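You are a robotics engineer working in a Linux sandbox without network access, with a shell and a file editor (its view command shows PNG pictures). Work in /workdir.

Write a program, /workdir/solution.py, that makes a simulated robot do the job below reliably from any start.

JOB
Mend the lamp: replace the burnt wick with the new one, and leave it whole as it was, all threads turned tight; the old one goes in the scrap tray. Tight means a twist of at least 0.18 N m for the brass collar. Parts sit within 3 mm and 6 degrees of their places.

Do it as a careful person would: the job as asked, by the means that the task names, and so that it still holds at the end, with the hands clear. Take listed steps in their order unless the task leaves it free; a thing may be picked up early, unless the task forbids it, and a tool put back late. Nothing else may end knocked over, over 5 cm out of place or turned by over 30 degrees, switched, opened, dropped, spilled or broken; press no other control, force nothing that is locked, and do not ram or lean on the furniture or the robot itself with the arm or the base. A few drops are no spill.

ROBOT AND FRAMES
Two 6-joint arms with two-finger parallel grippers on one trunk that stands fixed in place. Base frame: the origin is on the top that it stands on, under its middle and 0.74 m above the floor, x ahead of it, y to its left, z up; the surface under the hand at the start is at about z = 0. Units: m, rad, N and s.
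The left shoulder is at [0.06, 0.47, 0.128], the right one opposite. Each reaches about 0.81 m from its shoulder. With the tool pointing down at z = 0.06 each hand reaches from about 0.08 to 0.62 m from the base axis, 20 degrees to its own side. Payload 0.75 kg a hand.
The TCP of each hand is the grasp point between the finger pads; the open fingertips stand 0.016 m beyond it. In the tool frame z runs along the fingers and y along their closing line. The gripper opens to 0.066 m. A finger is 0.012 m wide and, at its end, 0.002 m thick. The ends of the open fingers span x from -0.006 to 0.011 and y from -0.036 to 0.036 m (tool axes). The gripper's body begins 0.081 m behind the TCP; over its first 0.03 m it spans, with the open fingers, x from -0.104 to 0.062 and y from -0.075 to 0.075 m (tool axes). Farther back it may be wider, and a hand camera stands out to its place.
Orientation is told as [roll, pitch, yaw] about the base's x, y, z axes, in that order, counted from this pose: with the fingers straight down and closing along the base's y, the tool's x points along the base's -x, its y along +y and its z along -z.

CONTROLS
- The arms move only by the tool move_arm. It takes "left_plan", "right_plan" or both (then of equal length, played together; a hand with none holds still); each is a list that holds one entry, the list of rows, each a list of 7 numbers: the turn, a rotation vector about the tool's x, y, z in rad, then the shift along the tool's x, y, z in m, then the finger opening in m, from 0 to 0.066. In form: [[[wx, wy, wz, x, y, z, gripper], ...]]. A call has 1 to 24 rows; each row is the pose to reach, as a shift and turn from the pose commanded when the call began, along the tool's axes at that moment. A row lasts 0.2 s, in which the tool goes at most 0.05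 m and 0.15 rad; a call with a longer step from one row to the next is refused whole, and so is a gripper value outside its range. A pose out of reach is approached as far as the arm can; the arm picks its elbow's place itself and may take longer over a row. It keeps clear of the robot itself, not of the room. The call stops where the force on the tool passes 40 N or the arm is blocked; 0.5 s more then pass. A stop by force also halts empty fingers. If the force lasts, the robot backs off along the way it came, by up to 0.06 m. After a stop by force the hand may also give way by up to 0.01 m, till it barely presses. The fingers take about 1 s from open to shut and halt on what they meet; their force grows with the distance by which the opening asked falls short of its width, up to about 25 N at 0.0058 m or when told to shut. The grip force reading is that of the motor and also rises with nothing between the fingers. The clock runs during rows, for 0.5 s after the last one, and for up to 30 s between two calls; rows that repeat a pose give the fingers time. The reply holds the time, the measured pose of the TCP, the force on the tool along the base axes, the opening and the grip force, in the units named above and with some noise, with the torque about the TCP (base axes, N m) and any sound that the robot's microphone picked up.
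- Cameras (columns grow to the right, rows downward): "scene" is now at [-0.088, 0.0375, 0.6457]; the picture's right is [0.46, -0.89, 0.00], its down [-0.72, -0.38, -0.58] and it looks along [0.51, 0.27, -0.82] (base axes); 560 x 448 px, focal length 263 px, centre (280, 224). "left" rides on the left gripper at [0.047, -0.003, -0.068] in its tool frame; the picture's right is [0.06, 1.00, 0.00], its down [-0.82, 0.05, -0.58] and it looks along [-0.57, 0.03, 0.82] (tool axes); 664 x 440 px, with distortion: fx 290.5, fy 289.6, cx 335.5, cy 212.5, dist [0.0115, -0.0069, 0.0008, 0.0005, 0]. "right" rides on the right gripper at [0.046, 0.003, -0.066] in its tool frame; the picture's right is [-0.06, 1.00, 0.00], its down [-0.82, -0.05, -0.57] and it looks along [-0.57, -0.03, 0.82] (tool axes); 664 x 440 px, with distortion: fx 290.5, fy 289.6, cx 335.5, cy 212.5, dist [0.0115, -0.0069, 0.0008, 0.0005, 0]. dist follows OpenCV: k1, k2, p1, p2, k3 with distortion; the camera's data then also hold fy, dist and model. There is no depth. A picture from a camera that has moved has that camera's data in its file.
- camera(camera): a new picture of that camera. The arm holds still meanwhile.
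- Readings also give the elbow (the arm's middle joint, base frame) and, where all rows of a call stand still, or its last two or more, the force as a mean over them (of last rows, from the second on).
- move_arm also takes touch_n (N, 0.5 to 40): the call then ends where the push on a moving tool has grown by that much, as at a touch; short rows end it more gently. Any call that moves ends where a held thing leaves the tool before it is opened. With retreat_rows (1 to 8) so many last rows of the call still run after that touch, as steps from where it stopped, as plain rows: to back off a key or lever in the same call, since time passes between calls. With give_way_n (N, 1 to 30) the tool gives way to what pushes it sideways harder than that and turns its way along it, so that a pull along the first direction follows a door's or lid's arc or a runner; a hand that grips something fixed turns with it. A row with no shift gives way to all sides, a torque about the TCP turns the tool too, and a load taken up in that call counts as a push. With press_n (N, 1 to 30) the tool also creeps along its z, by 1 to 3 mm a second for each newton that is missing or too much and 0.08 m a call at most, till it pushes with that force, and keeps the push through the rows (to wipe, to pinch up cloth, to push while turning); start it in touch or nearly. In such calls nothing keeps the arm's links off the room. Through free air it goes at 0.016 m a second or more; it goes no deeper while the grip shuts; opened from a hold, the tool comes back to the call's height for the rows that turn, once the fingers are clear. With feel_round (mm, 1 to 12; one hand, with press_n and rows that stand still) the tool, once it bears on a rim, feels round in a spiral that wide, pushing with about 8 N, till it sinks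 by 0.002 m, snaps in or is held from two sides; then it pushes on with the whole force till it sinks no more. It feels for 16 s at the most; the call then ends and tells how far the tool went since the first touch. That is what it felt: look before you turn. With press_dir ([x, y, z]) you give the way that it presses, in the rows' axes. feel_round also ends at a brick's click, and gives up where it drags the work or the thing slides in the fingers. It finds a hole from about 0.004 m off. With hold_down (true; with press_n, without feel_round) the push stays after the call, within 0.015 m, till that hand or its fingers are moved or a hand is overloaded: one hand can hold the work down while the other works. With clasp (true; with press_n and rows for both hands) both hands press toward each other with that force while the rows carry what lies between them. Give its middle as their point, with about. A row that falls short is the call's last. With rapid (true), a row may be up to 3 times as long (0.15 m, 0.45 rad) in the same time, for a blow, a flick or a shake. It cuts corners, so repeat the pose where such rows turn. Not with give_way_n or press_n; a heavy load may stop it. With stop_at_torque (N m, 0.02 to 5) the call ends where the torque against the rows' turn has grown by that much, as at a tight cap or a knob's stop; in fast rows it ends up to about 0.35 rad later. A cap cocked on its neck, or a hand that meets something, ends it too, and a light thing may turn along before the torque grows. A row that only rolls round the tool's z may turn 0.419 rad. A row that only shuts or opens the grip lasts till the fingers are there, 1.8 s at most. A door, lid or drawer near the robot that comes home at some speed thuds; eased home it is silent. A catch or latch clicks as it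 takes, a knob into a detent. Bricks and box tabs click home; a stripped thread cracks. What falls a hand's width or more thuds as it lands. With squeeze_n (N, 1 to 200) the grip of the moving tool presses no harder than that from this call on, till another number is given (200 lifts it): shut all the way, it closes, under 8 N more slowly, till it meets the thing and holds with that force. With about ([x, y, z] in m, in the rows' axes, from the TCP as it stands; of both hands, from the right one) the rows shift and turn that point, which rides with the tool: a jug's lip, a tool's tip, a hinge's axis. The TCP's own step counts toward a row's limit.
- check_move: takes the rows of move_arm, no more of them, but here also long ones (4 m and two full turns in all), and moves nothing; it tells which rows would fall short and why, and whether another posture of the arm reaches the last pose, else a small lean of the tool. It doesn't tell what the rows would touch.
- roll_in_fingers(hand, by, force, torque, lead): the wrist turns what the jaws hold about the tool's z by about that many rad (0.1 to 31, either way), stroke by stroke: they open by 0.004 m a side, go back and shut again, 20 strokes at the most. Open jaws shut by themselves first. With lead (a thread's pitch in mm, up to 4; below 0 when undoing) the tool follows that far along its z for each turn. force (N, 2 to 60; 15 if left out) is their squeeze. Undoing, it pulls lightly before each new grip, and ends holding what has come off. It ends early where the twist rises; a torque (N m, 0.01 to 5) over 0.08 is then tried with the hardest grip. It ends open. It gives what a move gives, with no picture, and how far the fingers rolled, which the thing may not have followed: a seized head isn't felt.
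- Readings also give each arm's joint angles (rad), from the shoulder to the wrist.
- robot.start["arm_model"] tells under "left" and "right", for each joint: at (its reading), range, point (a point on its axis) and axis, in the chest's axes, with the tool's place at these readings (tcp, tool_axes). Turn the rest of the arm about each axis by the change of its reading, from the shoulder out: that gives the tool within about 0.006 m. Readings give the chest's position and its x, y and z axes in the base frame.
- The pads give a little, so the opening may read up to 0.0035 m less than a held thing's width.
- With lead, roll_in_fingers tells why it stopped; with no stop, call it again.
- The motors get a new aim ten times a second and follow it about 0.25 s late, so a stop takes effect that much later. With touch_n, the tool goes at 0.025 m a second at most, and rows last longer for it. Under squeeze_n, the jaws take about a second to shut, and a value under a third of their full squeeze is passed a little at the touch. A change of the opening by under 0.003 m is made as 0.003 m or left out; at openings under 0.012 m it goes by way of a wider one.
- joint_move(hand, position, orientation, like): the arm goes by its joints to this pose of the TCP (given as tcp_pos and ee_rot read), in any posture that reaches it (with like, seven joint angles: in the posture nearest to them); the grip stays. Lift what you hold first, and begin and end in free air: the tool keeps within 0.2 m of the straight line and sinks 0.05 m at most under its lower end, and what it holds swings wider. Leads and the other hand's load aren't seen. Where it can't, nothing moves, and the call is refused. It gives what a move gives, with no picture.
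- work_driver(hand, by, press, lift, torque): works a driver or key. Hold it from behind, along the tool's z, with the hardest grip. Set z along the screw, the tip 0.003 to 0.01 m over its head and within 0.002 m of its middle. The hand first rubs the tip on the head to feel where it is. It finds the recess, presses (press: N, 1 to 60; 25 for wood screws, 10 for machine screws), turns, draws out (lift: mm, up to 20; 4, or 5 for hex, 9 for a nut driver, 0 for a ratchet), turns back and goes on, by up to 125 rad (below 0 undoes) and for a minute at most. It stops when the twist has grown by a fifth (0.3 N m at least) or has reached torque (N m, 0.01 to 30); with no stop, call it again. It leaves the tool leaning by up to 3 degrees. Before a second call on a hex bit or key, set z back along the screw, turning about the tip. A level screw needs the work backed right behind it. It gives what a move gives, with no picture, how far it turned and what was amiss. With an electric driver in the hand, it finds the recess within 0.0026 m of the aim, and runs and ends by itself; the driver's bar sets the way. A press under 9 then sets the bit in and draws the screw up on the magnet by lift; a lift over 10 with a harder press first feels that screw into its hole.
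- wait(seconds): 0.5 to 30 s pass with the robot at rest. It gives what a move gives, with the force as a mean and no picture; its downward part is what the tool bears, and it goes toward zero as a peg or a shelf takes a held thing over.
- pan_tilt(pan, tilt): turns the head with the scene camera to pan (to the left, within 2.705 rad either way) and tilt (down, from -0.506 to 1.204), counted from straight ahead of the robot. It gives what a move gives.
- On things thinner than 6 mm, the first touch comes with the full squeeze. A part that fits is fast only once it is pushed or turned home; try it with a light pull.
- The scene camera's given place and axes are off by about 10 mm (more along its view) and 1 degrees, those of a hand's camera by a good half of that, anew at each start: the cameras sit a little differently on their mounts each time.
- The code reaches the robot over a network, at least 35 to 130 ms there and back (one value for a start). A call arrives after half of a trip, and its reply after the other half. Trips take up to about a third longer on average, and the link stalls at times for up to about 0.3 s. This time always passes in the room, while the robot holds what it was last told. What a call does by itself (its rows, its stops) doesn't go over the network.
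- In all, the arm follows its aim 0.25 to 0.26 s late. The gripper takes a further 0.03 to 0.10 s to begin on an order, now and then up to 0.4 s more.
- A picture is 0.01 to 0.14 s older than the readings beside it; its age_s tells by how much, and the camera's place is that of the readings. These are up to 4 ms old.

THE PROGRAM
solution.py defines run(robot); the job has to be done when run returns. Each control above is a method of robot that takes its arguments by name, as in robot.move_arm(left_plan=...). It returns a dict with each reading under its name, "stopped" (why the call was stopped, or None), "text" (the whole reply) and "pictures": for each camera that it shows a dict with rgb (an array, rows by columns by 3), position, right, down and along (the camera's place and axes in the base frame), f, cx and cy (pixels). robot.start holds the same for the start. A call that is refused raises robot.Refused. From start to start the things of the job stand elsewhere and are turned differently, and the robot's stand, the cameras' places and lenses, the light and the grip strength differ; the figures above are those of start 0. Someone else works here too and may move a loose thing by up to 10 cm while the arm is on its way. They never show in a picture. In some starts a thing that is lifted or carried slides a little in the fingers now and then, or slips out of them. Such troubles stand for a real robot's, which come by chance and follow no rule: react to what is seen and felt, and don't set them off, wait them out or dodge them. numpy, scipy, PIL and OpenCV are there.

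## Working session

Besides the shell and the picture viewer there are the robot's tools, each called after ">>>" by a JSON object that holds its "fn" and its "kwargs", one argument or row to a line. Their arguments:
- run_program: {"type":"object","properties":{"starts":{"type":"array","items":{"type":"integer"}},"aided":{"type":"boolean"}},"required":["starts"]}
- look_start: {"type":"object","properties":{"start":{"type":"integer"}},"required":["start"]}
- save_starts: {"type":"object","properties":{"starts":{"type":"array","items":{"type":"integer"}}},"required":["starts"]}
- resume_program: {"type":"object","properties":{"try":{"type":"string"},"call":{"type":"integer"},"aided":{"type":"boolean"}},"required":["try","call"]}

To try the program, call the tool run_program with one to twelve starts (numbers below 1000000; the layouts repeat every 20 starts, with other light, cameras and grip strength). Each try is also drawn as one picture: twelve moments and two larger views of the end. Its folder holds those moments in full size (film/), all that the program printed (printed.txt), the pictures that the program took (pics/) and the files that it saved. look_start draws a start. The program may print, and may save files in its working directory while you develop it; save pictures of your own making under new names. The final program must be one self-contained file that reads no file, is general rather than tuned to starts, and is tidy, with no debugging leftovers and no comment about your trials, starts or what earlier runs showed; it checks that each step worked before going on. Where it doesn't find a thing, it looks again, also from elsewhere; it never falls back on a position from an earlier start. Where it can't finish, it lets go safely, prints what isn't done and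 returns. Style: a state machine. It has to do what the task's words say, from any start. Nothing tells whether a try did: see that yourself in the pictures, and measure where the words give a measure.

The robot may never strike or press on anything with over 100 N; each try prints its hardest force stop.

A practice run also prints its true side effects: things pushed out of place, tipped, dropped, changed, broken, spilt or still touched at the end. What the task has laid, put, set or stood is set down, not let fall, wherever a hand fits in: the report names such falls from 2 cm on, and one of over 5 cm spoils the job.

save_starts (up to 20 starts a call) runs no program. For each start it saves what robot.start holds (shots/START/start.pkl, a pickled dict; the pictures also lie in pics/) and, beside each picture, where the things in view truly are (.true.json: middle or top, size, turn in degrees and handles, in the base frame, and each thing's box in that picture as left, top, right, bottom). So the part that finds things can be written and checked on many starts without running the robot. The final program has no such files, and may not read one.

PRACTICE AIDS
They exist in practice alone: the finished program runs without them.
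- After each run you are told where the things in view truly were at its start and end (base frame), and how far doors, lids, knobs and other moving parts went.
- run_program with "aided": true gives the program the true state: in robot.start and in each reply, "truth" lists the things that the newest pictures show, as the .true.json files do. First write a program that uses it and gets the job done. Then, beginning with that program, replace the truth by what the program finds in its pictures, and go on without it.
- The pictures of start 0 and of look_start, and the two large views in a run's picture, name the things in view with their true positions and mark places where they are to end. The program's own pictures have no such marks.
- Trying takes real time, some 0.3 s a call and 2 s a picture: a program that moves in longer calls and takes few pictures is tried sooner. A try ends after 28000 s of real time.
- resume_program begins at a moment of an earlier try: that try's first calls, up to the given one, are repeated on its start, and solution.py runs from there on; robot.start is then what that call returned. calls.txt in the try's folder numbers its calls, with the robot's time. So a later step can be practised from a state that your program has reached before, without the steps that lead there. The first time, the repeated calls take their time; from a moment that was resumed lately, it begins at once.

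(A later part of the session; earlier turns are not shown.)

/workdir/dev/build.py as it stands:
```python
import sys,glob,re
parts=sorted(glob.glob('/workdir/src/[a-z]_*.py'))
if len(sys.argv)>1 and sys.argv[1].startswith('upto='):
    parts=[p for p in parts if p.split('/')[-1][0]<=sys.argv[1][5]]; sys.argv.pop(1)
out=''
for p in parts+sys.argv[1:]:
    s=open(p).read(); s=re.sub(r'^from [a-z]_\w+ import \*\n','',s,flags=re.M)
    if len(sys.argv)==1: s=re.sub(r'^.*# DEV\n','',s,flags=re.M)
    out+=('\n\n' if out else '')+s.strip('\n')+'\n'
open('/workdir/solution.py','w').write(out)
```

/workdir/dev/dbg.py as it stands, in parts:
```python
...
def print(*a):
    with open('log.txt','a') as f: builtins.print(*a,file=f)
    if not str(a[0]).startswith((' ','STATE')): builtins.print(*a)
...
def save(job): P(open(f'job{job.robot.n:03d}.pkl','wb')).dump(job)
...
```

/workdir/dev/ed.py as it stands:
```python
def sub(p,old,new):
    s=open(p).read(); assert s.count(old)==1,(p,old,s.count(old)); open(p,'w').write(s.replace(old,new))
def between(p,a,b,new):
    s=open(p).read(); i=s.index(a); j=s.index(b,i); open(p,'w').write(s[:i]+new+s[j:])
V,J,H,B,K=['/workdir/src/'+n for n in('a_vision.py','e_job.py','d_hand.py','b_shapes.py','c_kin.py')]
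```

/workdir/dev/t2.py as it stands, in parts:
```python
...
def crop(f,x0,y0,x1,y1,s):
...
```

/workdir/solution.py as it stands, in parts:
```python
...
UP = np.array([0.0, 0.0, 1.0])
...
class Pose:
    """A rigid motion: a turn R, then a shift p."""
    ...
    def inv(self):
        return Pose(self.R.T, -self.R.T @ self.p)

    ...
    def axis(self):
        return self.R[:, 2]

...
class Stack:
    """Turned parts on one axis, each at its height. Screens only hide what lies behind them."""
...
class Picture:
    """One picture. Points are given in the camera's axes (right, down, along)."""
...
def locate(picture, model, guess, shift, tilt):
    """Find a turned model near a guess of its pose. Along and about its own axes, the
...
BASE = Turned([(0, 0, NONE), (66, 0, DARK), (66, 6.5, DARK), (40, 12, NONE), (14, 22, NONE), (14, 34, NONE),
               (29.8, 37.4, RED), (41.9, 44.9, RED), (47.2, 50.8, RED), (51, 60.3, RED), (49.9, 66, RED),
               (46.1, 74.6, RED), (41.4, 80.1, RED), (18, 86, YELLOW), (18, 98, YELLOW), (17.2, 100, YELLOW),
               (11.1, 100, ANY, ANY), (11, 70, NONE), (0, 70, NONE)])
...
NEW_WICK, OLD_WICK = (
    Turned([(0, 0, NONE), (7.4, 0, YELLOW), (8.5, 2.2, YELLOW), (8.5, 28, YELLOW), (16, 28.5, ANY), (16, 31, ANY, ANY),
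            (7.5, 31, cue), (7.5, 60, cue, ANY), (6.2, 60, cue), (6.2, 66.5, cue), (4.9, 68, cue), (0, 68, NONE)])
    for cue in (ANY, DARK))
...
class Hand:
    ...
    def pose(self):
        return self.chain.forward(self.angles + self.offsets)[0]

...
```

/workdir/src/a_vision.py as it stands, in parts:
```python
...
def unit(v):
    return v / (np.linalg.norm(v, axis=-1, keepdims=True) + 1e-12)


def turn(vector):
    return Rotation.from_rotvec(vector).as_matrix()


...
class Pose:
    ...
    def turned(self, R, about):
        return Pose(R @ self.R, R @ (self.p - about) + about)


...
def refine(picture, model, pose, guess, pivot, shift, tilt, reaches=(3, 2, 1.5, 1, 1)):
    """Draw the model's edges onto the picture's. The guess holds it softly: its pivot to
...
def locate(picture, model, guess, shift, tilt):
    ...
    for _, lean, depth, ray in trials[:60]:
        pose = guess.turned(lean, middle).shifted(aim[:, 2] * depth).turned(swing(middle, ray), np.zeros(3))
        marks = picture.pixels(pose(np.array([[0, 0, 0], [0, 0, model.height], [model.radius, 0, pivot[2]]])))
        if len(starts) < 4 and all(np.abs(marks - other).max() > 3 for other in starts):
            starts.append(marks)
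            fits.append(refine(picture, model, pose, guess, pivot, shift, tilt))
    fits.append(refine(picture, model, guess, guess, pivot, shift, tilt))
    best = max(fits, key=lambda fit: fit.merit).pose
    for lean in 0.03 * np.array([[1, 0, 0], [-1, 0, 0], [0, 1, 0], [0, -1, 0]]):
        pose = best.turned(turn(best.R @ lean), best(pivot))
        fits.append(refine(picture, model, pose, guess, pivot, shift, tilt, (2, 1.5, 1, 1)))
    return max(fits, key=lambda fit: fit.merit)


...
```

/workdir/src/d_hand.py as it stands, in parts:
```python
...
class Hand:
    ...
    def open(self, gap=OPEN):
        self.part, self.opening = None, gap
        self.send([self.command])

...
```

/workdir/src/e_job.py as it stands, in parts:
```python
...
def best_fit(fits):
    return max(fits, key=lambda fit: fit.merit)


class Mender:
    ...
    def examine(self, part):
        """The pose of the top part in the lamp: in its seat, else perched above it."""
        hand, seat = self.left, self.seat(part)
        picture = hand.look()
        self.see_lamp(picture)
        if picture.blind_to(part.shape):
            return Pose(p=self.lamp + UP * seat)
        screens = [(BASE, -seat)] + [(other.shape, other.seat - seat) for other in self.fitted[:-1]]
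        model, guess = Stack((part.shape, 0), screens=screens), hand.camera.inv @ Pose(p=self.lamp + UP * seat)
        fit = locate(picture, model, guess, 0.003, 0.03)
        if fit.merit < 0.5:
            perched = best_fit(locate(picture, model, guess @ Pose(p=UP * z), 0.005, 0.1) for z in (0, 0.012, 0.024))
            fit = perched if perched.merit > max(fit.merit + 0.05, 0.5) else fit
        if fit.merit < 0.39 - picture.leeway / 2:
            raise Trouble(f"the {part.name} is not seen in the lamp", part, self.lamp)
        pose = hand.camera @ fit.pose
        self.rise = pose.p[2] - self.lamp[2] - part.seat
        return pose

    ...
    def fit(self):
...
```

```bash
cd /workdir; ls runs/050_start117/pics | wc -l; ls runs/050_start117/pics | grep png | tr '\n' ' ' | cut -c1-2500; echo; sed -n 110,200p runs/050_start117/calls.txt | tr '\n' ';' | cut -c1-2500
```

```text
254
000_left.png 000_right.png 000_scene.png 001_scene.png 004_left.png 007_left.png 009_left.png 011_left.png 018_left.png 021_left.png 034_left.png 037_left.png 039_left.png 042_left.png 044_left.png 050_left.png 054_left.png 065_left.png 070_left.png 072_left.png 075_left.png 077_left.png 080_left.png 085_left.png 096_left.png 100_left.png 104_left.png 114_left.png 118_left.png 123_left.png 126_left.png 131_left.png 135_left.png 140_left.png 142_left.png 147_left.png 150_left.png 159_left.png 164_left.png 166_left.png 168_left.png 172_left.png 174_left.png 176_left.png 178_left.png 182_left.png 184_left.png 186_left.png 188_left.png 191_left.png 194_left.png 196_left.png 198_left.png 201_left.png 203_left.png 206_left.png 208_left.png 211_left.png 213_left.png 215_left.png 218_left.png 221_left.png 223_left.png 225_left.png 227_left.png 232_left.png 236_left.png 237_left.png 240_left.png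 252_left.png 258_right.png 262_right.png 264_right.png 266_right.png 270_right.png 275_right.png 280_right.png 292_right.png 298_left.png 300_left.png 302_left.png 304_left.png 310_left.png 313_left.png 315_left.png 318_left.png 320_left.png 323_left.png 342_left.png 345_left.png 347_left.png 349_left.png 355_left.png 358_left.png 360_left.png 362_left.png 366_left.png 384_left.png 392_left.png 396_left.png 398_left.png 405_left.png 413_left.png 415_left.png 434_left.png 436_left.png 438_left.png 445_left.png 451_left.png 453_left.png 455_left.png 457_left.png 462_left.png 465_left.png 470_left.png 472_left.png 490_left.png 493_left.png 495_left.png 497_left.png 499_left.png 504_left.png 508_left.png 512_left.png 514_left.png 528_left.png 531_left.png 

110 150.3 s move_arm;111 150.4 s camera;112 152.5 s move_arm;113 154.1 s move_arm;114 159.0 s move_arm;115 159.1 s camera;116 161.4 s move_arm;117 161.6 s camera;118 164.7 s move_arm;119 167.6 s move_arm;120 168.8 s move_arm;121 169.0 s camera;122 172.3 s move_arm;123 174.6 s move_arm;124 174.8 s camera;125 176.6 s move_arm;126 177.4 s move_arm;127 178.4 s move_arm;128 179.2 s move_arm;129 180.1 s move_arm;130 181.6 s move_arm;131 183.3 s move_arm;132 183.4 s camera;133 185.6 s move_arm;134 187.7 s move_arm;135 188.5 s move_arm;136 188.7 s camera;137 191.0 s move_arm;138 191.2 s camera;139 194.8 s move_arm;140 195.0 s camera;141 197.1 s move_arm;142 198.1 s move_arm;143 198.3 s camera;144 200.5 s move_arm;145 200.6 s camera;146 202.9 s move_arm;147 203.1 s camera;148 206.5 s move_arm;149 206.7 s camera;150 210.3 s move_arm;151 211.7 s move_arm;152 211.8 s camera;153 213.4 s move_arm;154 213.6 s camera;155 215.8 s move_arm;156 215.9 s camera;157 218.8 s move_arm;158 218.9 s camera;159 222.3 s move_arm;160 222.4 s camera;161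 225.8 s move_arm;162 227.2 s move_arm;163 227.3 s camera;164 229.6 s move_arm;165 229.8 s camera;166 231.9 s move_arm;167 232.1 s camera;168 234.7 s move_arm;169 234.9 s camera;170 238.2 s move_arm;171 238.4 s camera;172 241.9 s move_arm;173 243.2 s move_arm;174 243.4 s camera;175 245.7 s move_arm;176 245.8 s camera;177 247.9 s move_arm;178 248.1 s camera;179 250.9 s move_arm;180 251.1 s camera;181 254.4 s move_arm;182 254.6 s camera;183 258.1 s move_arm;184 259.4 s move_arm;185 259.6 s camera;186 261.8 s move_arm;187 261.9 s camera;188 264.1 s move_arm;189 264.2 s camera;190 267.6 s move_arm;191 267.7 s camera;192 269.2 s move_arm;193 269.4 s camera;194 270.9 s move_arm;195 272.2 s move_arm;196 274.1 s move_arm;197 275.1 s move_arm;198 275.3 s camera;199 279.2 s move_arm;200 280.1 s move_arm;
```

View /workdir/runs/050_start117/film.png

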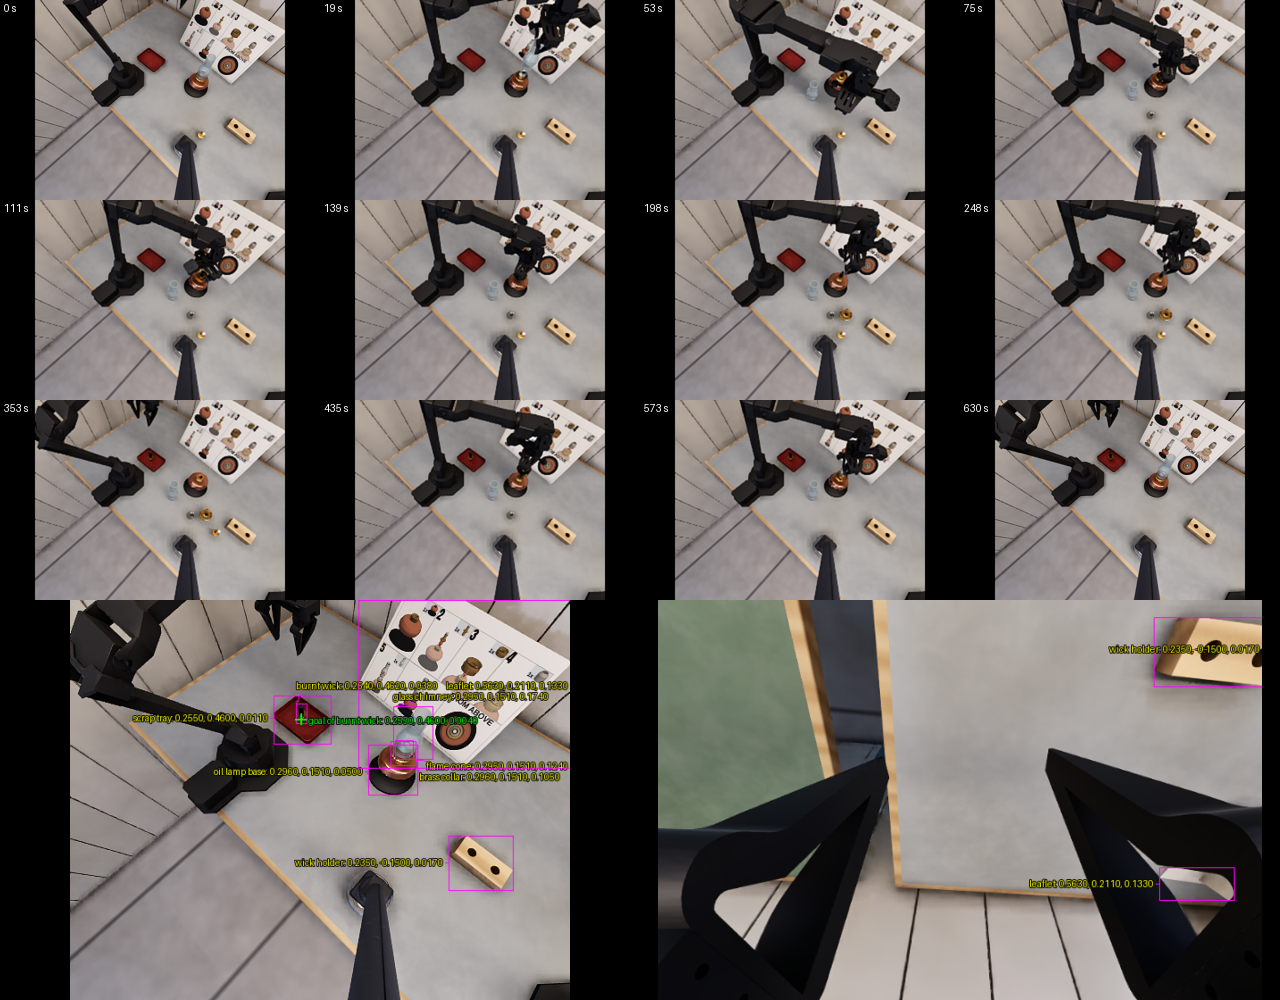

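```bash
cd /workdir; python3 - <<'EOF'
from PIL import Image
names=['164','166','168','172','176','178','188','225']
W=Image.new('RGB',(4*400,2*400))
for i,n in enumerate(names):
    im=Image.open(f'runs/050_start117/pics/{n}_left.png').crop((185,60,485,360)).resize((400,400),Image.LANCZOS)
    W.paste(im,((i%4)*400,(i//4)*400))
W.save('/tmp/m117.png')
EOF
```

```text
(no output)
```

View /tmp/m117.png

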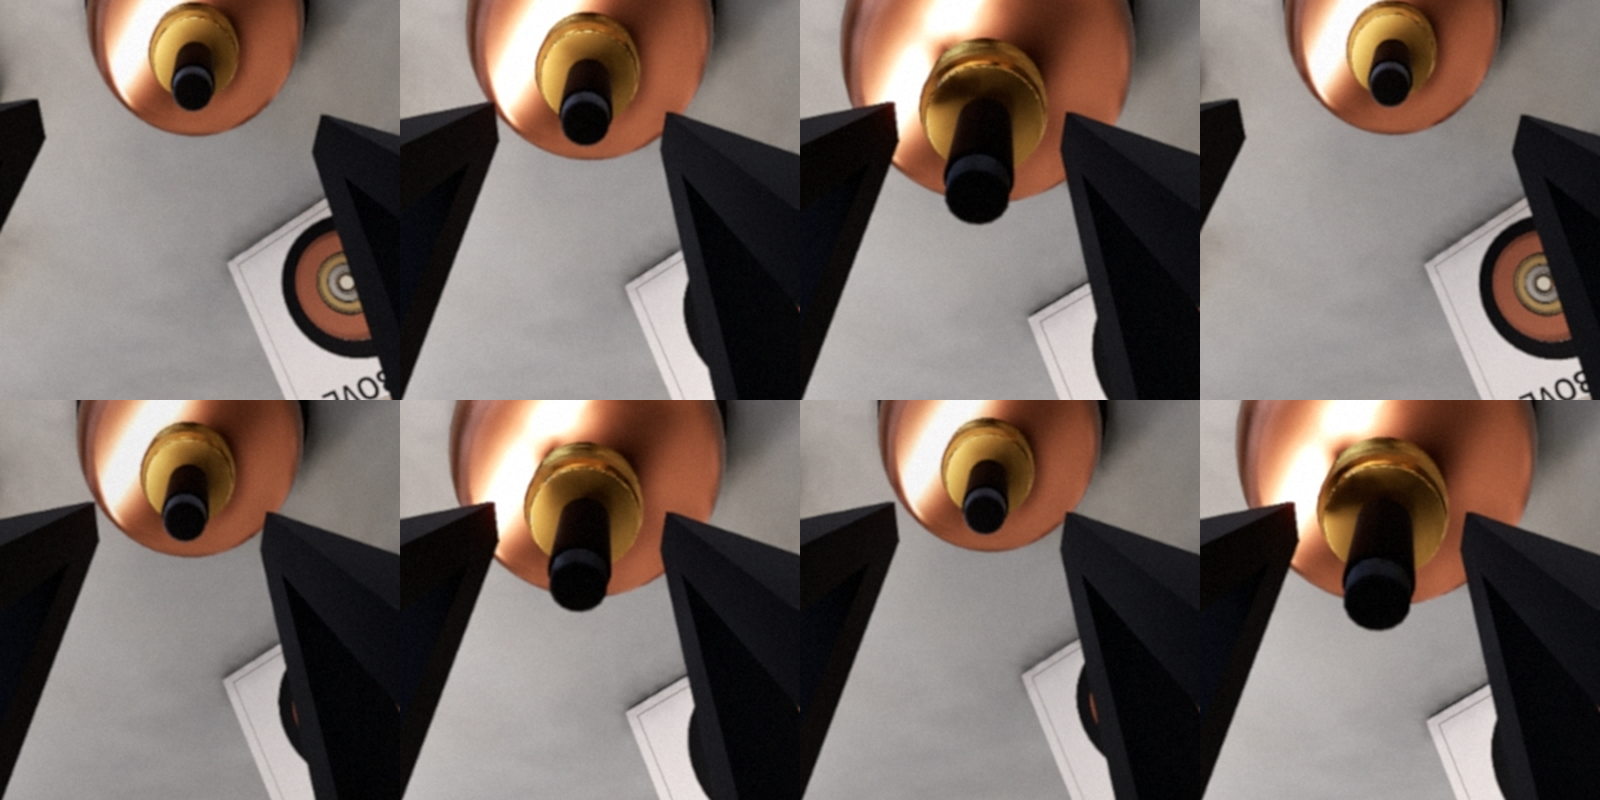

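```bash
cd /workdir/dev; cat ov.py | head -50; cat > t60.py <<'EOF'
import sys,json; sys.path.insert(0,'/workdir')
from cand_049 import *
from PIL import Image
def load(run,n,side='left'):
    d=json.load(open(f'/workdir/runs/{run}/pics/{n:03d}_{side}.json')); d['rgb']=np.array(Image.open(f'/workdir/runs/{run}/pics/{n:03d}_{side}.png').convert('RGB')); return d
if __name__=='__main__':
    d=load('050_start117',168); print({k:v for k,v in d.items() if k!='rgb'})
EOF
python3 t60.py
```

```text
from fb import *
ims=[]
for a in sys.argv[1:]:
    r=pickle.load(open(f'/workdir/runs/{a}.pkl','rb')); pic,cam=picture_of(r); pic.slot=Pose(*r['mount']),r['gap']
    im=cv2.resize(r['rgb'][...,::-1],None,fx=2,fy=2); G=globals(); pts=[]
    fit=max(r['fits'],key=lambda f:f[4])
    sh=lambda n:G[n.rstrip('_')].all_round() if n.endswith('_') else G[n]
    at=pic.trace(Stack(*[(sh(n),z) for n,z in fit[0]],screens=[(G[n],z) for n,z in fit[1]]),Pose(*fit[2]))[1]
    for p in at: cv2.circle(im,tuple(np.int32(p*2+.5)),1,(0,200,0),-1)
    c=np.clip(np.int32(at.mean(0)*2)-[220,180],0,[888,520]); ims.append(im[c[1]:c[1]+360,c[0]:c[0]+440])
cv2.imwrite('/tmp/m.png',np.hstack(ims))
{'position': [0.2665, 0.1915, 0.2006], 'right': [0.754, 0.6567, -0.0173], 'down': [0.554, -0.6215, 0.5539], 'along': [0.353, -0.4273, -0.8324], 'f': 290.5, 'cx': 335.5, 'cy': 212.5, 'fy': 289.6, 'dist': [0.0115, -0.0069, 0.0008, 0.0005, 0], 'model': 'radial', 'age_s': 0.025}
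```

```bash
cd /workdir; python3 dev/build.py dev/dbg.py; wc -l solution.py; cat dev/fb.py | head -60
```

```text
1870 solution.py
"""bench of pictures of fallen parts"""
import glob,re,pickle,os,sys,time
src=''.join(re.sub(r'^from [a-z]_\w+ import \*\n','',open(p).read(),flags=re.M)+'\n' for p in sorted(glob.glob(os.environ.get('SRC','/workdir/src')+'/[a-z]_*.py')))
exec(src)
PARTS=dict(CONE=CAP,CHIM=GLASS,COL=RING,NEW=FRESH,OLD=BURNT)
def picture_of(r):
    R,p=r['cam']; pic=Picture(dict(rgb=r['rgb'],f=r['f'][0],fy=r['f'][1],cx=r['centre'][0],cy=r['centre'][1],dist=r['dist'],right=R[:,0],down=R[:,1],along=R[:,2],position=p))
    pic.free=np.unpackbits(r['free']).reshape(pic.free.shape).copy(); return pic,Pose(R,p)
def collect():
    out=[]
    for d in sorted(glob.glob('/workdir/runs/0*_start*')):
        if not os.path.exists(d+'/log.txt'): continue
        truth={}; at={}; n=0
        for l in open(d+'/log.txt'):
            m=re.match(r'\s+\[?(\d+)\]? ',l)
            if m: n=int(m.group(1))
            for name,x,y,z,yaw,t in re.findall(r'(\w+)\((-?\d+), (-?\d+)\) z(-?\d+) y(-?\d+) t(\d+)',l): truth[name]=tuple(map(int,(x,y,z,yaw,t)))
            m=re.match(r'\s+\[(\d+)\] (CONE|CHIMNEY|COLLAR|NEW_WICK|OLD_WICK)_ ',l)
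            if m: at[n]=(dict(CONE='CONE',CHIMNEY='CHIM',COLLAR='COL',NEW_WICK='NEW',OLD_WICK='OLD')[m.group(2)],dict(truth))
        for n,(name,tr) in at.items():
            f=f'{d}/v{n:03d}.pkl'
            if os.path.exists(f) and name in tr and 'BASE' in tr: out.append((f,name,tr))
    return out
def prepare(case):
    f,name,tr=case; r=pickle.load(open(f,'rb')); pic,cam=picture_of(r); part=PARTS[name]
    lamp=np.r_[tr['BASE'][:2],0]/1000; pic.cover(cam.inv(BASE.hull+lamp))
    for k,v in tr.items():
        if k in PARTS and k!=name and v[4]<10: pic.cover(cam.inv(PARTS[k].shape.hull+np.array(v[:3])/1000))
    place=np.r_[tr[name][:2],0]/1000
    at=pic.pixels(cam.inv(place+UP*0.017)[None]); vis=bool(pic.shows(at)[0]) and cam.inv(place)[2]>0.5*np.linalg.norm(cam.inv(place))
    return pic,cam,part,place,vis,r
if __name__=='__main__':
    C=collect(); rows={}
    keep=[]
    for c in C:
        try: pic,cam,part,place,vis,r=prepare(c)
        except Exception as e: continue
        t=c[2][c[1]]
        if t[2]>30 or r['gap']<0.04 or cam.p[2]<0.15: continue
        keep.append((c,vis,float(np.linalg.norm(cam.p-place))))
        rows.setdefault((c[0].split('/')[-2],c[1],t[:2],t[4]),[]).append((int(c[0][-7:-4]),vis))
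    pickle.dump(keep,open('/workdir/dev/fb.pkl','wb'))
    for k,v in rows.items(): print(k,sum(x[1] for x in v),'of',len(v))
```

>>> {"fn": "run_program", "kwargs": {
  "starts": [117],
  "aided": true
}}

```text
start 117: the program ran to its end; ended at 575 s after 448 calls; force stops 0; side effects: none; picture: runs/051_start117/film.png
truly, at the start (base frame, m): new wick middle [0.092, -0.024, 0.034], turned 27.0 degrees; flame cone middle [0.295, 0.15, 0.124], turned -90.0 degrees; glass chimney middle [0.295, 0.15, 0.174], turned -90.0 degrees; brass collar middle [0.295, 0.15, 0.105], turned -90.0 degrees; burnt wick middle [0.295, 0.15, 0.106], turned -90.0 degrees; lamp scrap top [0.255, 0.46, 0.004], turned -90.0 degrees; scrap tray middle [0.255, 0.46, 0.011], turned -90.0 degrees; leaflet middle [0.563, 0.211, 0.133], turned -96.0 degrees; oil lamp base middle [0.295, 0.15, 0.05], turned -90.0 degrees; wick holder middle [0.235, -0.15, 0.017], turned -90.0 degrees
truly, at the end (base frame, m): flame cone middle [0.295, 0.151, 0.124], turned -94.0 degrees; glass chimney middle [0.295, 0.151, 0.174], turned -91.0 degrees; brass collar middle [0.295, 0.15, 0.105], turned 13.0 degrees; burnt wick middle [0.255, 0.462, 0.038], turned -40.0 degrees; lamp scrap top [0.255, 0.46, 0.004], turned -90.0 degrees; scrap tray middle [0.255, 0.46, 0.011], turned -90.0 degrees; oil lamp base middle [0.295, 0.15, 0.05], turned -89.0 degrees; wick holder middle [0.235, -0.15, 0.017], turned -90.0 degrees; leaflet middle [0.563, 0.211, 0.133], turned -96.0 degrees
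The lamp is whole again with its new wick, and the burnt one is in the scrap tray.
```

```bash
cd /workdir; cp cand_049.py solution.py; dev/sum.sh 051; grep -n "OLD_WICK\|OLD(" runs/051_start117/log.txt | cut -c1-200 | head -30; cat > dev/t61.py <<'EOF'
from fb import *
from t60 import load
import io
# lamp first (loose prior), then the wick relative to the lamp as seen
run='050_start117'
for n in (164,166,168,172,174,176,178,182,186,188,196,198,206,208,215,218,221,223,225,227):
    pic=Picture(load(run,n)); cam=pic.pose
    guess=cam.inv@Pose(p=[0.295,0.15,0])
    b=locate(pic,Stack((BASE,0),screens=[(OLD_WICK,0.072)]),guess,[0.02,0.02,0.012],0.06)
    model=Stack((OLD_WICK,0),screens=[(BASE,-0.072)])
    g=b.pose@Pose(p=UP*0.072)
    f=locate(pic,model,g,0.003,0.03)
    rel=b.pose.inv@f.pose
    s=''
    for z in (0,0.012,0.024):
        q=locate(pic,model,g@Pose(p=UP*z),0.005,0.1); r=b.pose.inv@q.pose
        s+=f' | {q.merit:.2f} top={np.round(r(UP*0.052)*1000,1)} t={np.round(np.degrees(r.axis[:2]),1)}'
    print(n,f'base {b.merit:.2f} wick m={f.merit:.2f} s={f.support:.2f} n={f.count} top={np.round(rel(UP*0.052)*1000,1)} t={np.round(np.degrees(rel.axis[:2]),1)}',s)
EOF
cd dev; python3 t61.py
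```

```text
== 051_start117
survey0 lift_off1 park13 lift_off28 park40 unscrew55 park119 lift_off131 scrap145 pick_up167 pass_on186 pick_up207 fit221 pick_up250 fit264 tighten300 put_back343 pick_up361 fit374 pick_up405 fit420 finish445
   slide 189 set_down.travel NEW 56 -> 64 tilt 20
2:      TRUE NEW(92, -24) z0 y27 t0 | CONE(295, 150) z107 y-90 t0 | CHIM(295, 150) z107 y-90 t0 | COL(295, 150) z91 y-90 t0 | OLD(295, 150) z72 y-90 t0 | TRAY(255, 460) z0 y-90 t0 | BASE(295, 150) z0 
110:  78 l unscrew.roll n=21 p=[300.5 155.2 108.0] ax=[ 0.1 -0.2] s=2.59 gap=51.2 b=-1.4 tz=-0.05   | COL(295, 151) z92 y-159 t0 | OLD(295, 151) z72 y-90 t0 | BASE(295, 151) z0 y-90 t0
143:  103 l unscrew n=3 p=[299.8 156.1 117.3] ax=[-0.0  0.3] s=2.60 gap=54.0 b=-14.8 tz=-0.01   | COL(294, 152) z96 y79 t0 | OLD(294, 152) z72 y-90 t0 | BASE(294, 152) z0 y-90 t0
157:  114 l unscrew.roll n=21 p=[299.5 156.1 118.3] ax=[ 0.0 -0.0] s=2.59 gap=54.0 b=-3.6 tz=-0.05   | COL(294, 152) z97 y18 t0 | OLD(294, 152) z72 y-89 t0 | BASE(294, 152) z0 y-89 t0
189:      [135] OLD_WICK m=0.51 s=0.52 n=119 at=[301.1 155.0  75.0] d=[-0.7  1.3  2.5] tilt=[ 0.6 -0.9]
192:      [137] OLD_WICK m=0.48 s=0.48 n=142 at=[299.3 156.4  77.4] d=[-0.9  1.0  1.7] tilt=[ 0.5 -0.2]
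193:      [137] OLD_WICK m=0.48 s=0.48 n=140 at=[299.6 156.7  76.1] d=[-0.7  1.3  0.3] tilt=[ 0.7 -0.9]
194:      [137] OLD_WICK m=0.47 s=0.49 n=146 at=[297.9 159.4  83.8] d=[-2.4  4.0 -4.0] tilt=[ 0.2 -0.7]
195:      [137] OLD_WICK m=0.38 s=0.48 n=144 at=[297.8 159.2  84.4] d=[ -2.5   3.8 -15.3] tilt=[ 0.2 -0.2]
198:      [139] OLD_WICK m=0.58 s=0.60 n=185 at=[300.5 155.0  72.9] d=[-0.2 -0.1 -4.2] tilt=[ 0.6 -1.0]
202:      [142] OLD_WICK m=0.51 s=0.54 n=203 at=[300.7 157.0  72.5] d=[-0.3  1.9 -0.1] tilt=[ 0.8 -2.9]
204:  144 l grasp.shut n=1 p=[303.6 152.3 123.7] ax=[0.1 0.1] s=0.00 gap=13.7 b=-3.0 tz=0.01  {'squeeze_n': 200} | OLD(294, 152) z72 y-90 t0
205:  145 l lift_off.draw_out n=6 p=[303.7 151.9 163.6] ax=[-0.2  0.4] s=0.00 gap=13.7 b=-7.6 tz=0.02   | OLD(295, 152) z112 y-90 t0
207:  146 l scrap.travel n=2 p=[302.6 153.8 195.0] ax=[-0.1  0.4] s=0.00 gap=13.7 b=-8.5 tz=-0.02   | OLD(293, 154) z143 y-90 t0
209:      [147] OLD_WICK m=0.54 s=0.57 n=148 at=[299.1 157.5 140.7] d=[-1.7  1.2 -3.0] tilt=[ 3.1 -3.8]
210:      [147] OLD_WICK m=0.48 s=0.53 n=143 at=[300.1 156.5 140.9] d=[-0.7  0.2  8.2] tilt=[ 2.1 -2.7]
211:      [147] OLD_WICK m=0.27 s=0.30 n=122 at=[303.4 153.5 126.2] d=[ 2.6 -2.8  4.5] tilt=[-0.2  0.1]
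212:      [147] OLD_WICK m=0.30 s=0.35 n=134 at=[299.2 159.3 107.0] d=[-1.6  3.0 -3.6] tilt=[-1.5  1.7]
213:  148 l scrap.travel n=13 p=[239.9 453.7 270.5] ax=[ 0.1 -0.3] s=-0.01 gap=13.7 b=-7.5 tz=0.04   | OLD(232, 452) z221 y-43 t1
214:  149 l scrap.travel n=1 p=[239.0 453.5 270.4] ax=[ 0.1 -0.0] s=0.01 gap=13.7 b=-2.7 tz=-0.04   | OLD(231, 452) z221 y-42 t1
215:      TRUE OLD(231, 452) z220 y-42 t1
217:      [150] OLD_WICK m=0.57 s=0.57 n=137 at=[235.8 452.9 216.6] d=[ 1.6 -0.4  0.5] tilt=[2.6 0.3]
218:      [150] OLD_WICK m=0.50 s=0.58 n=141 at=[235.8 452.9 216.4] d=[ 1.5 -0.3 11.2] tilt=[2.9 0.3]
219:      [150] OLD_WICK m=0.27 s=0.34 n=121 at=[238.1 453.0 203.7] d=[ 3.8 -0.2  9.5] tilt=[2.7 0.1]
220:      [150] OLD_WICK m=0.24 s=0.30 n=104 at=[241.7 452.6 188.8] d=[ 7.5 -0.6  5.7] tilt=[2.1 0.1]
223:      [151] OLD_WICK m=0.55 s=0.55 n=143 at=[234.5 453.3 216.8] d=[0.2 0.1 0.7] tilt=[ 3.7 -0.0]
224:      [151] OLD_WICK m=0.52 s=0.61 n=142 at=[236.0 453.7 215.9] d=[ 1.7  0.4 10.8] tilt=[ 3.0 -0.4]
225:      [151] OLD_WICK m=0.27 s=0.34 n=121 at=[238.2 453.1 203.9] d=[ 3.9 -0.1  9.8] tilt=[2.3 0.1]
226:      [151] OLD_WICK m=0.24 s=0.31 n=107 at=[241.1 452.2 190.0] d=[ 6.9 -1.0  6.9] tilt=[2.5 0.1]
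227:  152 l set_down.travel n=5 p=[258.2 461.6 130.3] ax=[4.3 0.2] s=0.02 gap=13.7 b=-2.4 tz=-0.02   | OLD(251, 460) z78 y-39 t5
164 base 0.72 wick m=0.46 s=0.50 n=120 top=[  0.7   0.8 126.5] t=[ 0.6 -2.9]  | 0.50 top=[ 2.000e-01 -1.000e-01  1.255e+02] t=[ 4.6 -0.1] | 0.50 top=[ -2.3   3.7 137.9] t=[ 0.9 -0.2] | 0.46 top=[ -2.6   3.7 138.7] t=[ 0.5 -0.5]
166 base 0.68 wick m=0.59 s=0.60 n=138 top=[  1.5  -1.2 123.1] t=[-0.  -0.2]  | 0.47 top=[  0.3   0.2 123.2] t=[ 6.3 -7.3] | 0.47 top=[ -2.2   3.5 134.8] t=[ 1.  -0.2] | 0.41 top=[ -2.2   3.6 135.1] t=[ 0.9 -0.1]
168 base 0.58 wick m=0.59 s=0.60 n=183 top=[  1.7  -1.8 122.4] t=[ 0.5 -0.8]  | 0.60 top=[  1.1  -1.  123.6] t=[ 0.8 -1. ] | 0.47 top=[  1.   -0.5 123.9] t=[ 0.8 -2.5] | 0.27 top=[ -1.5   1.7 129.1] t=[-0.3  0.2]
172 base 0.72 wick m=0.47 s=0.51 n=119 top=[  0.9   0.2 124.9] t=[ 0.4 -3.1]  | 0.51 top=[1.00e+00 1.00e-01 1.24e+02] t=[ 0.6 -4. ] | 0.53 top=[ -2.1   3.3 136.9] t=[ 0.9 -0.3] | 0.50 top=[ -2.4   3.8 137.7] t=[0.3 0.8]
174 base 0.73 wick m=0.42 s=0.46 n=123 top=[-1.000e-01  7.000e-01  1.274e+02] t=[ 2.3 -0.7]  | 0.48 top=[3.000e-01 1.000e-01 1.224e+02] t=[ 6.8 -7.1] | 0.56 top=[  1.4  -0.8 124.1] t=[-0.6  0.4] | 0.45 top=[ -2.8   4.  137.8] t=[ 0.5 -0.3]
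176 base 0.74 wick m=0.43 s=0.46 n=132 top=[ -0.5   1.  127.9] t=[ 1.7 -0.6]  | 0.46 top=[-1.000e-01  8.000e-01  1.239e+02] t=[ 6.2 -7.3] | 0.43 top=[ -2.8   4.5 136.9] t=[ 1.2 -0.3] | 0.39 top=[ -2.9   4.7 137.5] t=[ 1.  -0.1]
178 base 0.63 wick m=0.61 s=0.62 n=170 top=[  1.7  -1.6 122.5] t=[ 0.5 -0.5]  | 0.61 top=[  1.6  -1.5 122.6] t=[ 0.5 -0.7] | 0.41 top=[ -1.1   1.4 127.9] t=[ 2.2 -1. ] | 0.30 top=[ -2.3   2.9 131.7] t=[-0.5  1.7]
182 base 0.73 wick m=0.60 s=0.61 n=125 top=[  1.4  -1.  123.1] t=[-0.2  0. ]  | 0.54 top=[  1.1  -0.4 124.8] t=[-0.7  0. ] | 0.48 top=[ -2.5   4.1 136.5] t=[0.9 0.1] | 0.43 top=[ -2.6   4.1 136.9] t=[0.8 0.1]
186 base 0.74 wick m=0.46 s=0.49 n=122 top=[ -0.4   0.9 127.8] t=[ 1.8 -0.5]  | 0.48 top=[ -0.5   1.1 128.6] t=[ 2.  -0.1] | 0.47 top=[ -2.9   4.2 137.9] t=[ 0.4 -0.3] | 0.44 top=[ -3.1   4.2 138.6] t=[ 0.2 -0.7]
188 base 0.75 wick m=0.42 s=0.45 n=129 top=[ -0.2   0.7 127. ] t=[ 2.1 -0.7]  | 0.47 top=[ -0.3   1.1 125.1] t=[ 5.7 -6.7] | 0.45 top=[ -1.3   2.6 130.5] t=[ 3.8 -3.6] | 0.41 top=[ -2.9   4.6 137.8] t=[0.9 0. ]
196 base 0.73 wick m=0.47 s=0.50 n=122 top=[  0.    0.2 126.9] t=[ 2.2 -0.9]  | 0.51 top=[ 1.000e-01 -4.000e-01  1.251e+02] t=[ 4.5 -0.4] | 0.53 top=[ -2.5   2.7 138.1] t=[ 0.2 -1.9] | 0.50 top=[ -2.4   3.7 138.2] t=[0.3 0.7]
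198 base 0.73 wick m=0.41 s=0.46 n=126 top=[  0.6   0.9 125.9] t=[ 0.5 -3.2]  | 0.49 top=[ 1.000e-01 -3.000e-01  1.245e+02] t=[ 4.6 -0.6] | 0.57 top=[  1.4  -1.  123.2] t=[-0.6  0.5] | 0.42 top=[ -2.3   4.3 137.6] t=[ 1.  -0.1]
206 base 0.73 wick m=0.44 s=0.48 n=130 top=[  0.7   0.5 125.3] t=[ 0.8 -3.1]  | 0.48 top=[  0.8   0.4 124.7] t=[ 1.2 -4.3] | 0.49 top=[ -2.4   4.2 136.7] t=[1.1 0.2] | 0.45 top=[ -2.5   4.3 137.1] t=[1.  0.2]
208 base 0.72 wick m=0.45 s=0.49 n=119 top=[  0.7   0.5 126.2] t=[ 0.4 -3. ]  | 0.52 top=[9.000e-01 1.000e-01 1.244e+02] t=[ 0.7 -4.3] | 0.57 top=[ -2.3   3.9 138.1] t=[-0.1  1.1] | 0.52 top=[ -2.1   3.6 138.6] t=[0.4 0.4]
215 base 0.61 wick m=0.62 s=0.63 n=173 top=[  1.6  -1.6 122.7] t=[ 0.2 -0.6]  | 0.63 top=[  1.7  -1.7 122.4] t=[ 0.4 -0.7] | 0.40 top=[ -1.7   2.2 129.7] t=[-0.1  0.5] | 0.27 top=[ -2.5   3.4 131.6] t=[ 0.1 -1.1]
218 base 0.74 wick m=0.44 s=0.48 n=134 top=[ -0.4   0.8 128.2] t=[ 1.6 -0.5]  | 0.48 top=[ -0.7   1.5 127.8] t=[ 3.9 -5. ] | 0.48 top=[ -2.3   3.8 136.3] t=[ 0.9 -0.1] | 0.44 top=[ -2.4   3.9 136.8] t=[ 0.9 -0. ]
221 base 0.72 wick m=0.48 s=0.52 n=117 top=[  0.8   0.5 125.7] t=[ 0.  -3.1]  | 0.53 top=[  0.9   0.3 125. ] t=[ 0.3 -3.9] | 0.61 top=[  1.4  -0.8 124.1] t=[-0.8  0.8] | 0.49 top=[ -2.1   3.9 139. ] t=[0.6 0.5]
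223 base 0.69 wick m=0.42 s=0.45 n=144 top=[ -0.5   1.  128.1] t=[ 1.5 -0.4]  | 0.46 top=[1.000e-01 4.000e-01 1.234e+02] t=[ 6.1 -7.3] | 0.44 top=[ -2.2   3.8 134.8] t=[ 1.3 -0.5] | 0.38 top=[ -1.3   2.1 132. ] t=[-0.1  1.3]
225 base 0.57 wick m=0.57 s=0.58 n=193 top=[  1.   -0.9 123.8] t=[ 0.6 -0.9]  | 0.58 top=[  1.1  -1.  123.7] t=[ 0.7 -1. ] | 0.41 top=[ -1.3   1.6 128.6] t=[-0.3  0.5] | 0.28 top=[ -1.4   1.6 128.7] t=[-0.4  0.5]
227 base 0.50 wick m=0.60 s=0.60 n=199 top=[  0.9  -0.9 123.7] t=[ 0.9 -0.9]  | 0.59 top=[  0.9  -0.9 123.6] t=[ 1. -1.] | 0.43 top=[ -0.7   0.8 126.6] t=[ 1.3 -1.1] | 0.28 top=[ -1.2   1.5 128.2] t=[-0.3  0.4]
```

```bash
cd /workdir/dev; cat > /tmp/e3.py <<'EOF'
from ed import *
sub(V, '''    for lean in 0.03 * np.array([[1, 0, 0], [-1, 0, 0], [0, 1, 0], [0, -1, 0]]):
        pose = best.turned(turn(best.R @ lean), best(pivot))
        fits.append(refine(picture, model, pose, guess, pivot, shift, tilt, (2, 1.5, 1, 1)))
    return max(fits, key=lambda fit: fit.merit)
''', '''    leans = 0.03 * np.array([[1, 0, 0], [-1, 0, 0], [0, 1, 0], [0, -1, 0]])
    nearby = [best.turned(turn(best.R @ lean), best(pivot)) for lean in leans]
    for depth in spreads[2] * np.array([-1.5, -0.75, 0.75, 1.5]):
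        nearby.append(Pose(guess.R, best(pivot) + unit(best(pivot)) * depth - guess.R @ pivot))
    fits += [refine(picture, model, pose, guess, pivot, shift, tilt, (2, 1.5, 1, 1)) for pose in nearby]
    return max(fits, key=lambda fit: fit.merit)
''')
sub(J, '''            perched = best_fit(locate(picture, model, guess @ Pose(p=UP * z), 0.005, 0.1) for z in (0, 0.012, 0.024))
''', '''            rises = np.array([0, 0.012, 0.024]) + part.seat - seat
            perched = best_fit(locate(picture, model, guess @ Pose(p=UP * rise), 0.005, 0.1) for rise in rises)
''')
EOF
PYTHONPATH=. python3 /tmp/e3.py; sed -i 's/^import io/np.set_printoptions(suppress=True)/' t61.py; python3 t61.py | cut -c1-200
```

```text
164 base 0.72 wick m=0.46 s=0.50 n=120 top=[  0.7   0.8 126.5] t=[ 0.6 -2.9]  | 0.50 top=[  0.2  -0.1 125.5] t=[ 4.6 -0.1] | 0.50 top=[ -2.3   3.7 137.9] t=[ 0.9 -0.2] | 0.46 top=[ -2.6   3.7 138.7] t
166 base 0.68 wick m=0.60 s=0.60 n=138 top=[  1.5  -1.2 123.1] t=[-0.  -0.2]  | 0.47 top=[  0.3   0.2 123.2] t=[ 6.3 -7.3] | 0.47 top=[ -2.2   3.5 134.8] t=[ 1.  -0.2] | 0.41 top=[ -2.2   3.6 135.1] t
168 base 0.58 wick m=0.59 s=0.60 n=183 top=[  1.7  -1.8 122.5] t=[ 0.4 -0.7]  | 0.60 top=[  1.1  -1.  123.6] t=[ 0.8 -1. ] | 0.53 top=[  1.7  -1.8 122.6] t=[ 0.3 -0.8] | 0.35 top=[  1.1  -0.9 123.7] t
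172 base 0.72 wick m=0.47 s=0.51 n=119 top=[  0.9   0.2 124.9] t=[ 0.4 -3.1]  | 0.51 top=[  1.    0.1 124.2] t=[ 0.5 -3.8] | 0.53 top=[ -2.1   3.4 137. ] t=[ 0.8 -0.2] | 0.50 top=[ -2.4   3.8 137.7] t
174 base 0.73 wick m=0.43 s=0.46 n=121 top=[ -0.2   0.7 127.7] t=[ 2.1 -0.6]  | 0.48 top=[  0.3   0.1 122.4] t=[ 6.8 -7.1] | 0.57 top=[  1.4  -0.8 124. ] t=[-0.6  0.4] | 0.45 top=[ -2.8   4.  137.8] t
176 base 0.74 wick m=0.42 s=0.45 n=130 top=[ -0.4   0.9 127.6] t=[ 1.9 -0.7]  | 0.46 top=[ -0.1   0.8 124. ] t=[ 6.2 -7.3] | 0.47 top=[ -1.4   2.2 132.3] t=[-0.   1.1] | 0.40 top=[ -2.9   4.7 137.5] t
178 base 0.63 wick m=0.61 s=0.62 n=170 top=[  1.7  -1.7 122.5] t=[ 0.4 -0.4]  | 0.61 top=[  1.7  -1.7 122.4] t=[ 0.5 -0.6] | 0.41 top=[ -1.1   1.4 127.9] t=[ 2.2 -1. ] | 0.32 top=[  1.3  -1.  123.5] t
182 base 0.73 wick m=0.60 s=0.61 n=125 top=[  1.4  -1.  123.1] t=[-0.2  0. ]  | 0.60 top=[  1.4  -1.  123.1] t=[-0.2  0.1] | 0.48 top=[ -2.5   4.1 136.5] t=[0.9 0.1] | 0.43 top=[ -2.6   4.1 136.9] t=[
186 base 0.74 wick m=0.46 s=0.49 n=122 top=[ -0.4   0.9 127.8] t=[ 1.8 -0.5]  | 0.49 top=[ -0.4   1.1 128.5] t=[ 2.  -0.2] | 0.47 top=[ -2.9   4.3 137.9] t=[ 0.4 -0.2] | 0.44 top=[ -3.1   4.2 138.6] t
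188 base 0.75 wick m=0.43 s=0.46 n=131 top=[ -0.2   0.8 127.3] t=[ 2.1 -0.6]  | 0.47 top=[ -0.3   1.1 125.1] t=[ 5.7 -6.7] | 0.46 top=[ -3.3   5.2 137.2] t=[-0.3  1.5] | 0.41 top=[ -3.    4.7 138. ] t
196 base 0.73 wick m=0.47 s=0.50 n=122 top=[ -0.1   0.3 127.3] t=[ 2.1 -0.9]  | 0.51 top=[  0.1  -0.4 125.1] t=[ 4.5 -0.4] | 0.53 top=[ -2.5   2.7 138.1] t=[ 0.2 -1.9] | 0.50 top=[ -2.4   3.7 138.2] t
198 base 0.74 wick m=0.41 s=0.46 n=126 top=[  0.6   1.  126. ] t=[ 0.5 -3.2]  | 0.49 top=[  0.1  -0.2 124.7] t=[ 4.4 -0.4] | 0.57 top=[  1.5  -1.1 123. ] t=[-0.5  0.5] | 0.42 top=[ -2.3   4.2 137.4] t
206 base 0.73 wick m=0.50 s=0.51 n=131 top=[  1.3  -0.6 123.2] t=[ 0.2 -1.7]  | 0.51 top=[  1.5  -0.9 122.4] t=[ 0.3 -2.3] | 0.49 top=[ -2.4   4.2 136.6] t=[1.  0.2] | 0.45 top=[ -2.5   4.3 137.1] t=[
208 base 0.72 wick m=0.46 s=0.50 n=119 top=[  0.8   0.4 125.9] t=[ 0.3 -3.1]  | 0.52 top=[  0.9   0.1 124.4] t=[ 0.7 -4.2] | 0.57 top=[ -2.3   3.9 138.1] t=[-0.1  1.1] | 0.52 top=[ -2.1   3.6 138.6] t
215 base 0.61 wick m=0.62 s=0.63 n=173 top=[  1.6  -1.6 122.7] t=[ 0.2 -0.6]  | 0.63 top=[  1.7  -1.7 122.4] t=[ 0.4 -0.7] | 0.49 top=[  1.   -0.7 123.9] t=[ 0.7 -0.7] | 0.29 top=[ -1.7   2.3 130. ] t
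218 base 0.74 wick m=0.44 s=0.48 n=134 top=[ -0.4   0.8 128.2] t=[ 1.6 -0.5]  | 0.48 top=[ -0.7   1.5 127.8] t=[ 3.9 -5. ] | 0.49 top=[ -2.2   3.7 136.2] t=[ 0.8 -0.1] | 0.44 top=[ -2.4   3.9 136.8] t
221 base 0.72 wick m=0.49 s=0.53 n=117 top=[  0.9   0.4 125.3] t=[ 0.1 -3.2]  | 0.53 top=[  0.8   0.3 125.1] t=[ 0.3 -3.9] | 0.61 top=[  1.4  -0.8 124.1] t=[-0.8  0.8] | 0.49 top=[ -2.1   3.9 139. ] t
223 base 0.69 wick m=0.42 s=0.45 n=144 top=[ -0.6   1.  128.4] t=[ 1.3 -0.5]  | 0.46 top=[  0.1   0.4 123.4] t=[ 6.1 -7.3] | 0.45 top=[ -2.1   3.8 134.8] t=[ 0.9 -0.3] | 0.38 top=[ -1.3   2.1 132. ] t
225 base 0.57 wick m=0.59 s=0.60 n=188 top=[  1.6  -1.7 122.7] t=[ 0.2 -0.7]  | 0.60 top=[  1.7  -1.7 122.7] t=[ 0.3 -0.7] | 0.52 top=[  1.   -0.9 123.9] t=[ 0.6 -0.9] | 0.34 top=[  1.   -0.8 124. ] t
227 base 0.50 wick m=0.60 s=0.60 n=199 top=[  0.9  -0.9 123.7] t=[ 0.9 -0.9]  | 0.59 top=[  0.9  -0.9 123.6] t=[ 1. -1.] | 0.54 top=[  0.9  -0.9 123.7] t=[ 0.9 -0.9] | 0.36 top=[  0.9  -0.8 123.8] t=[
```

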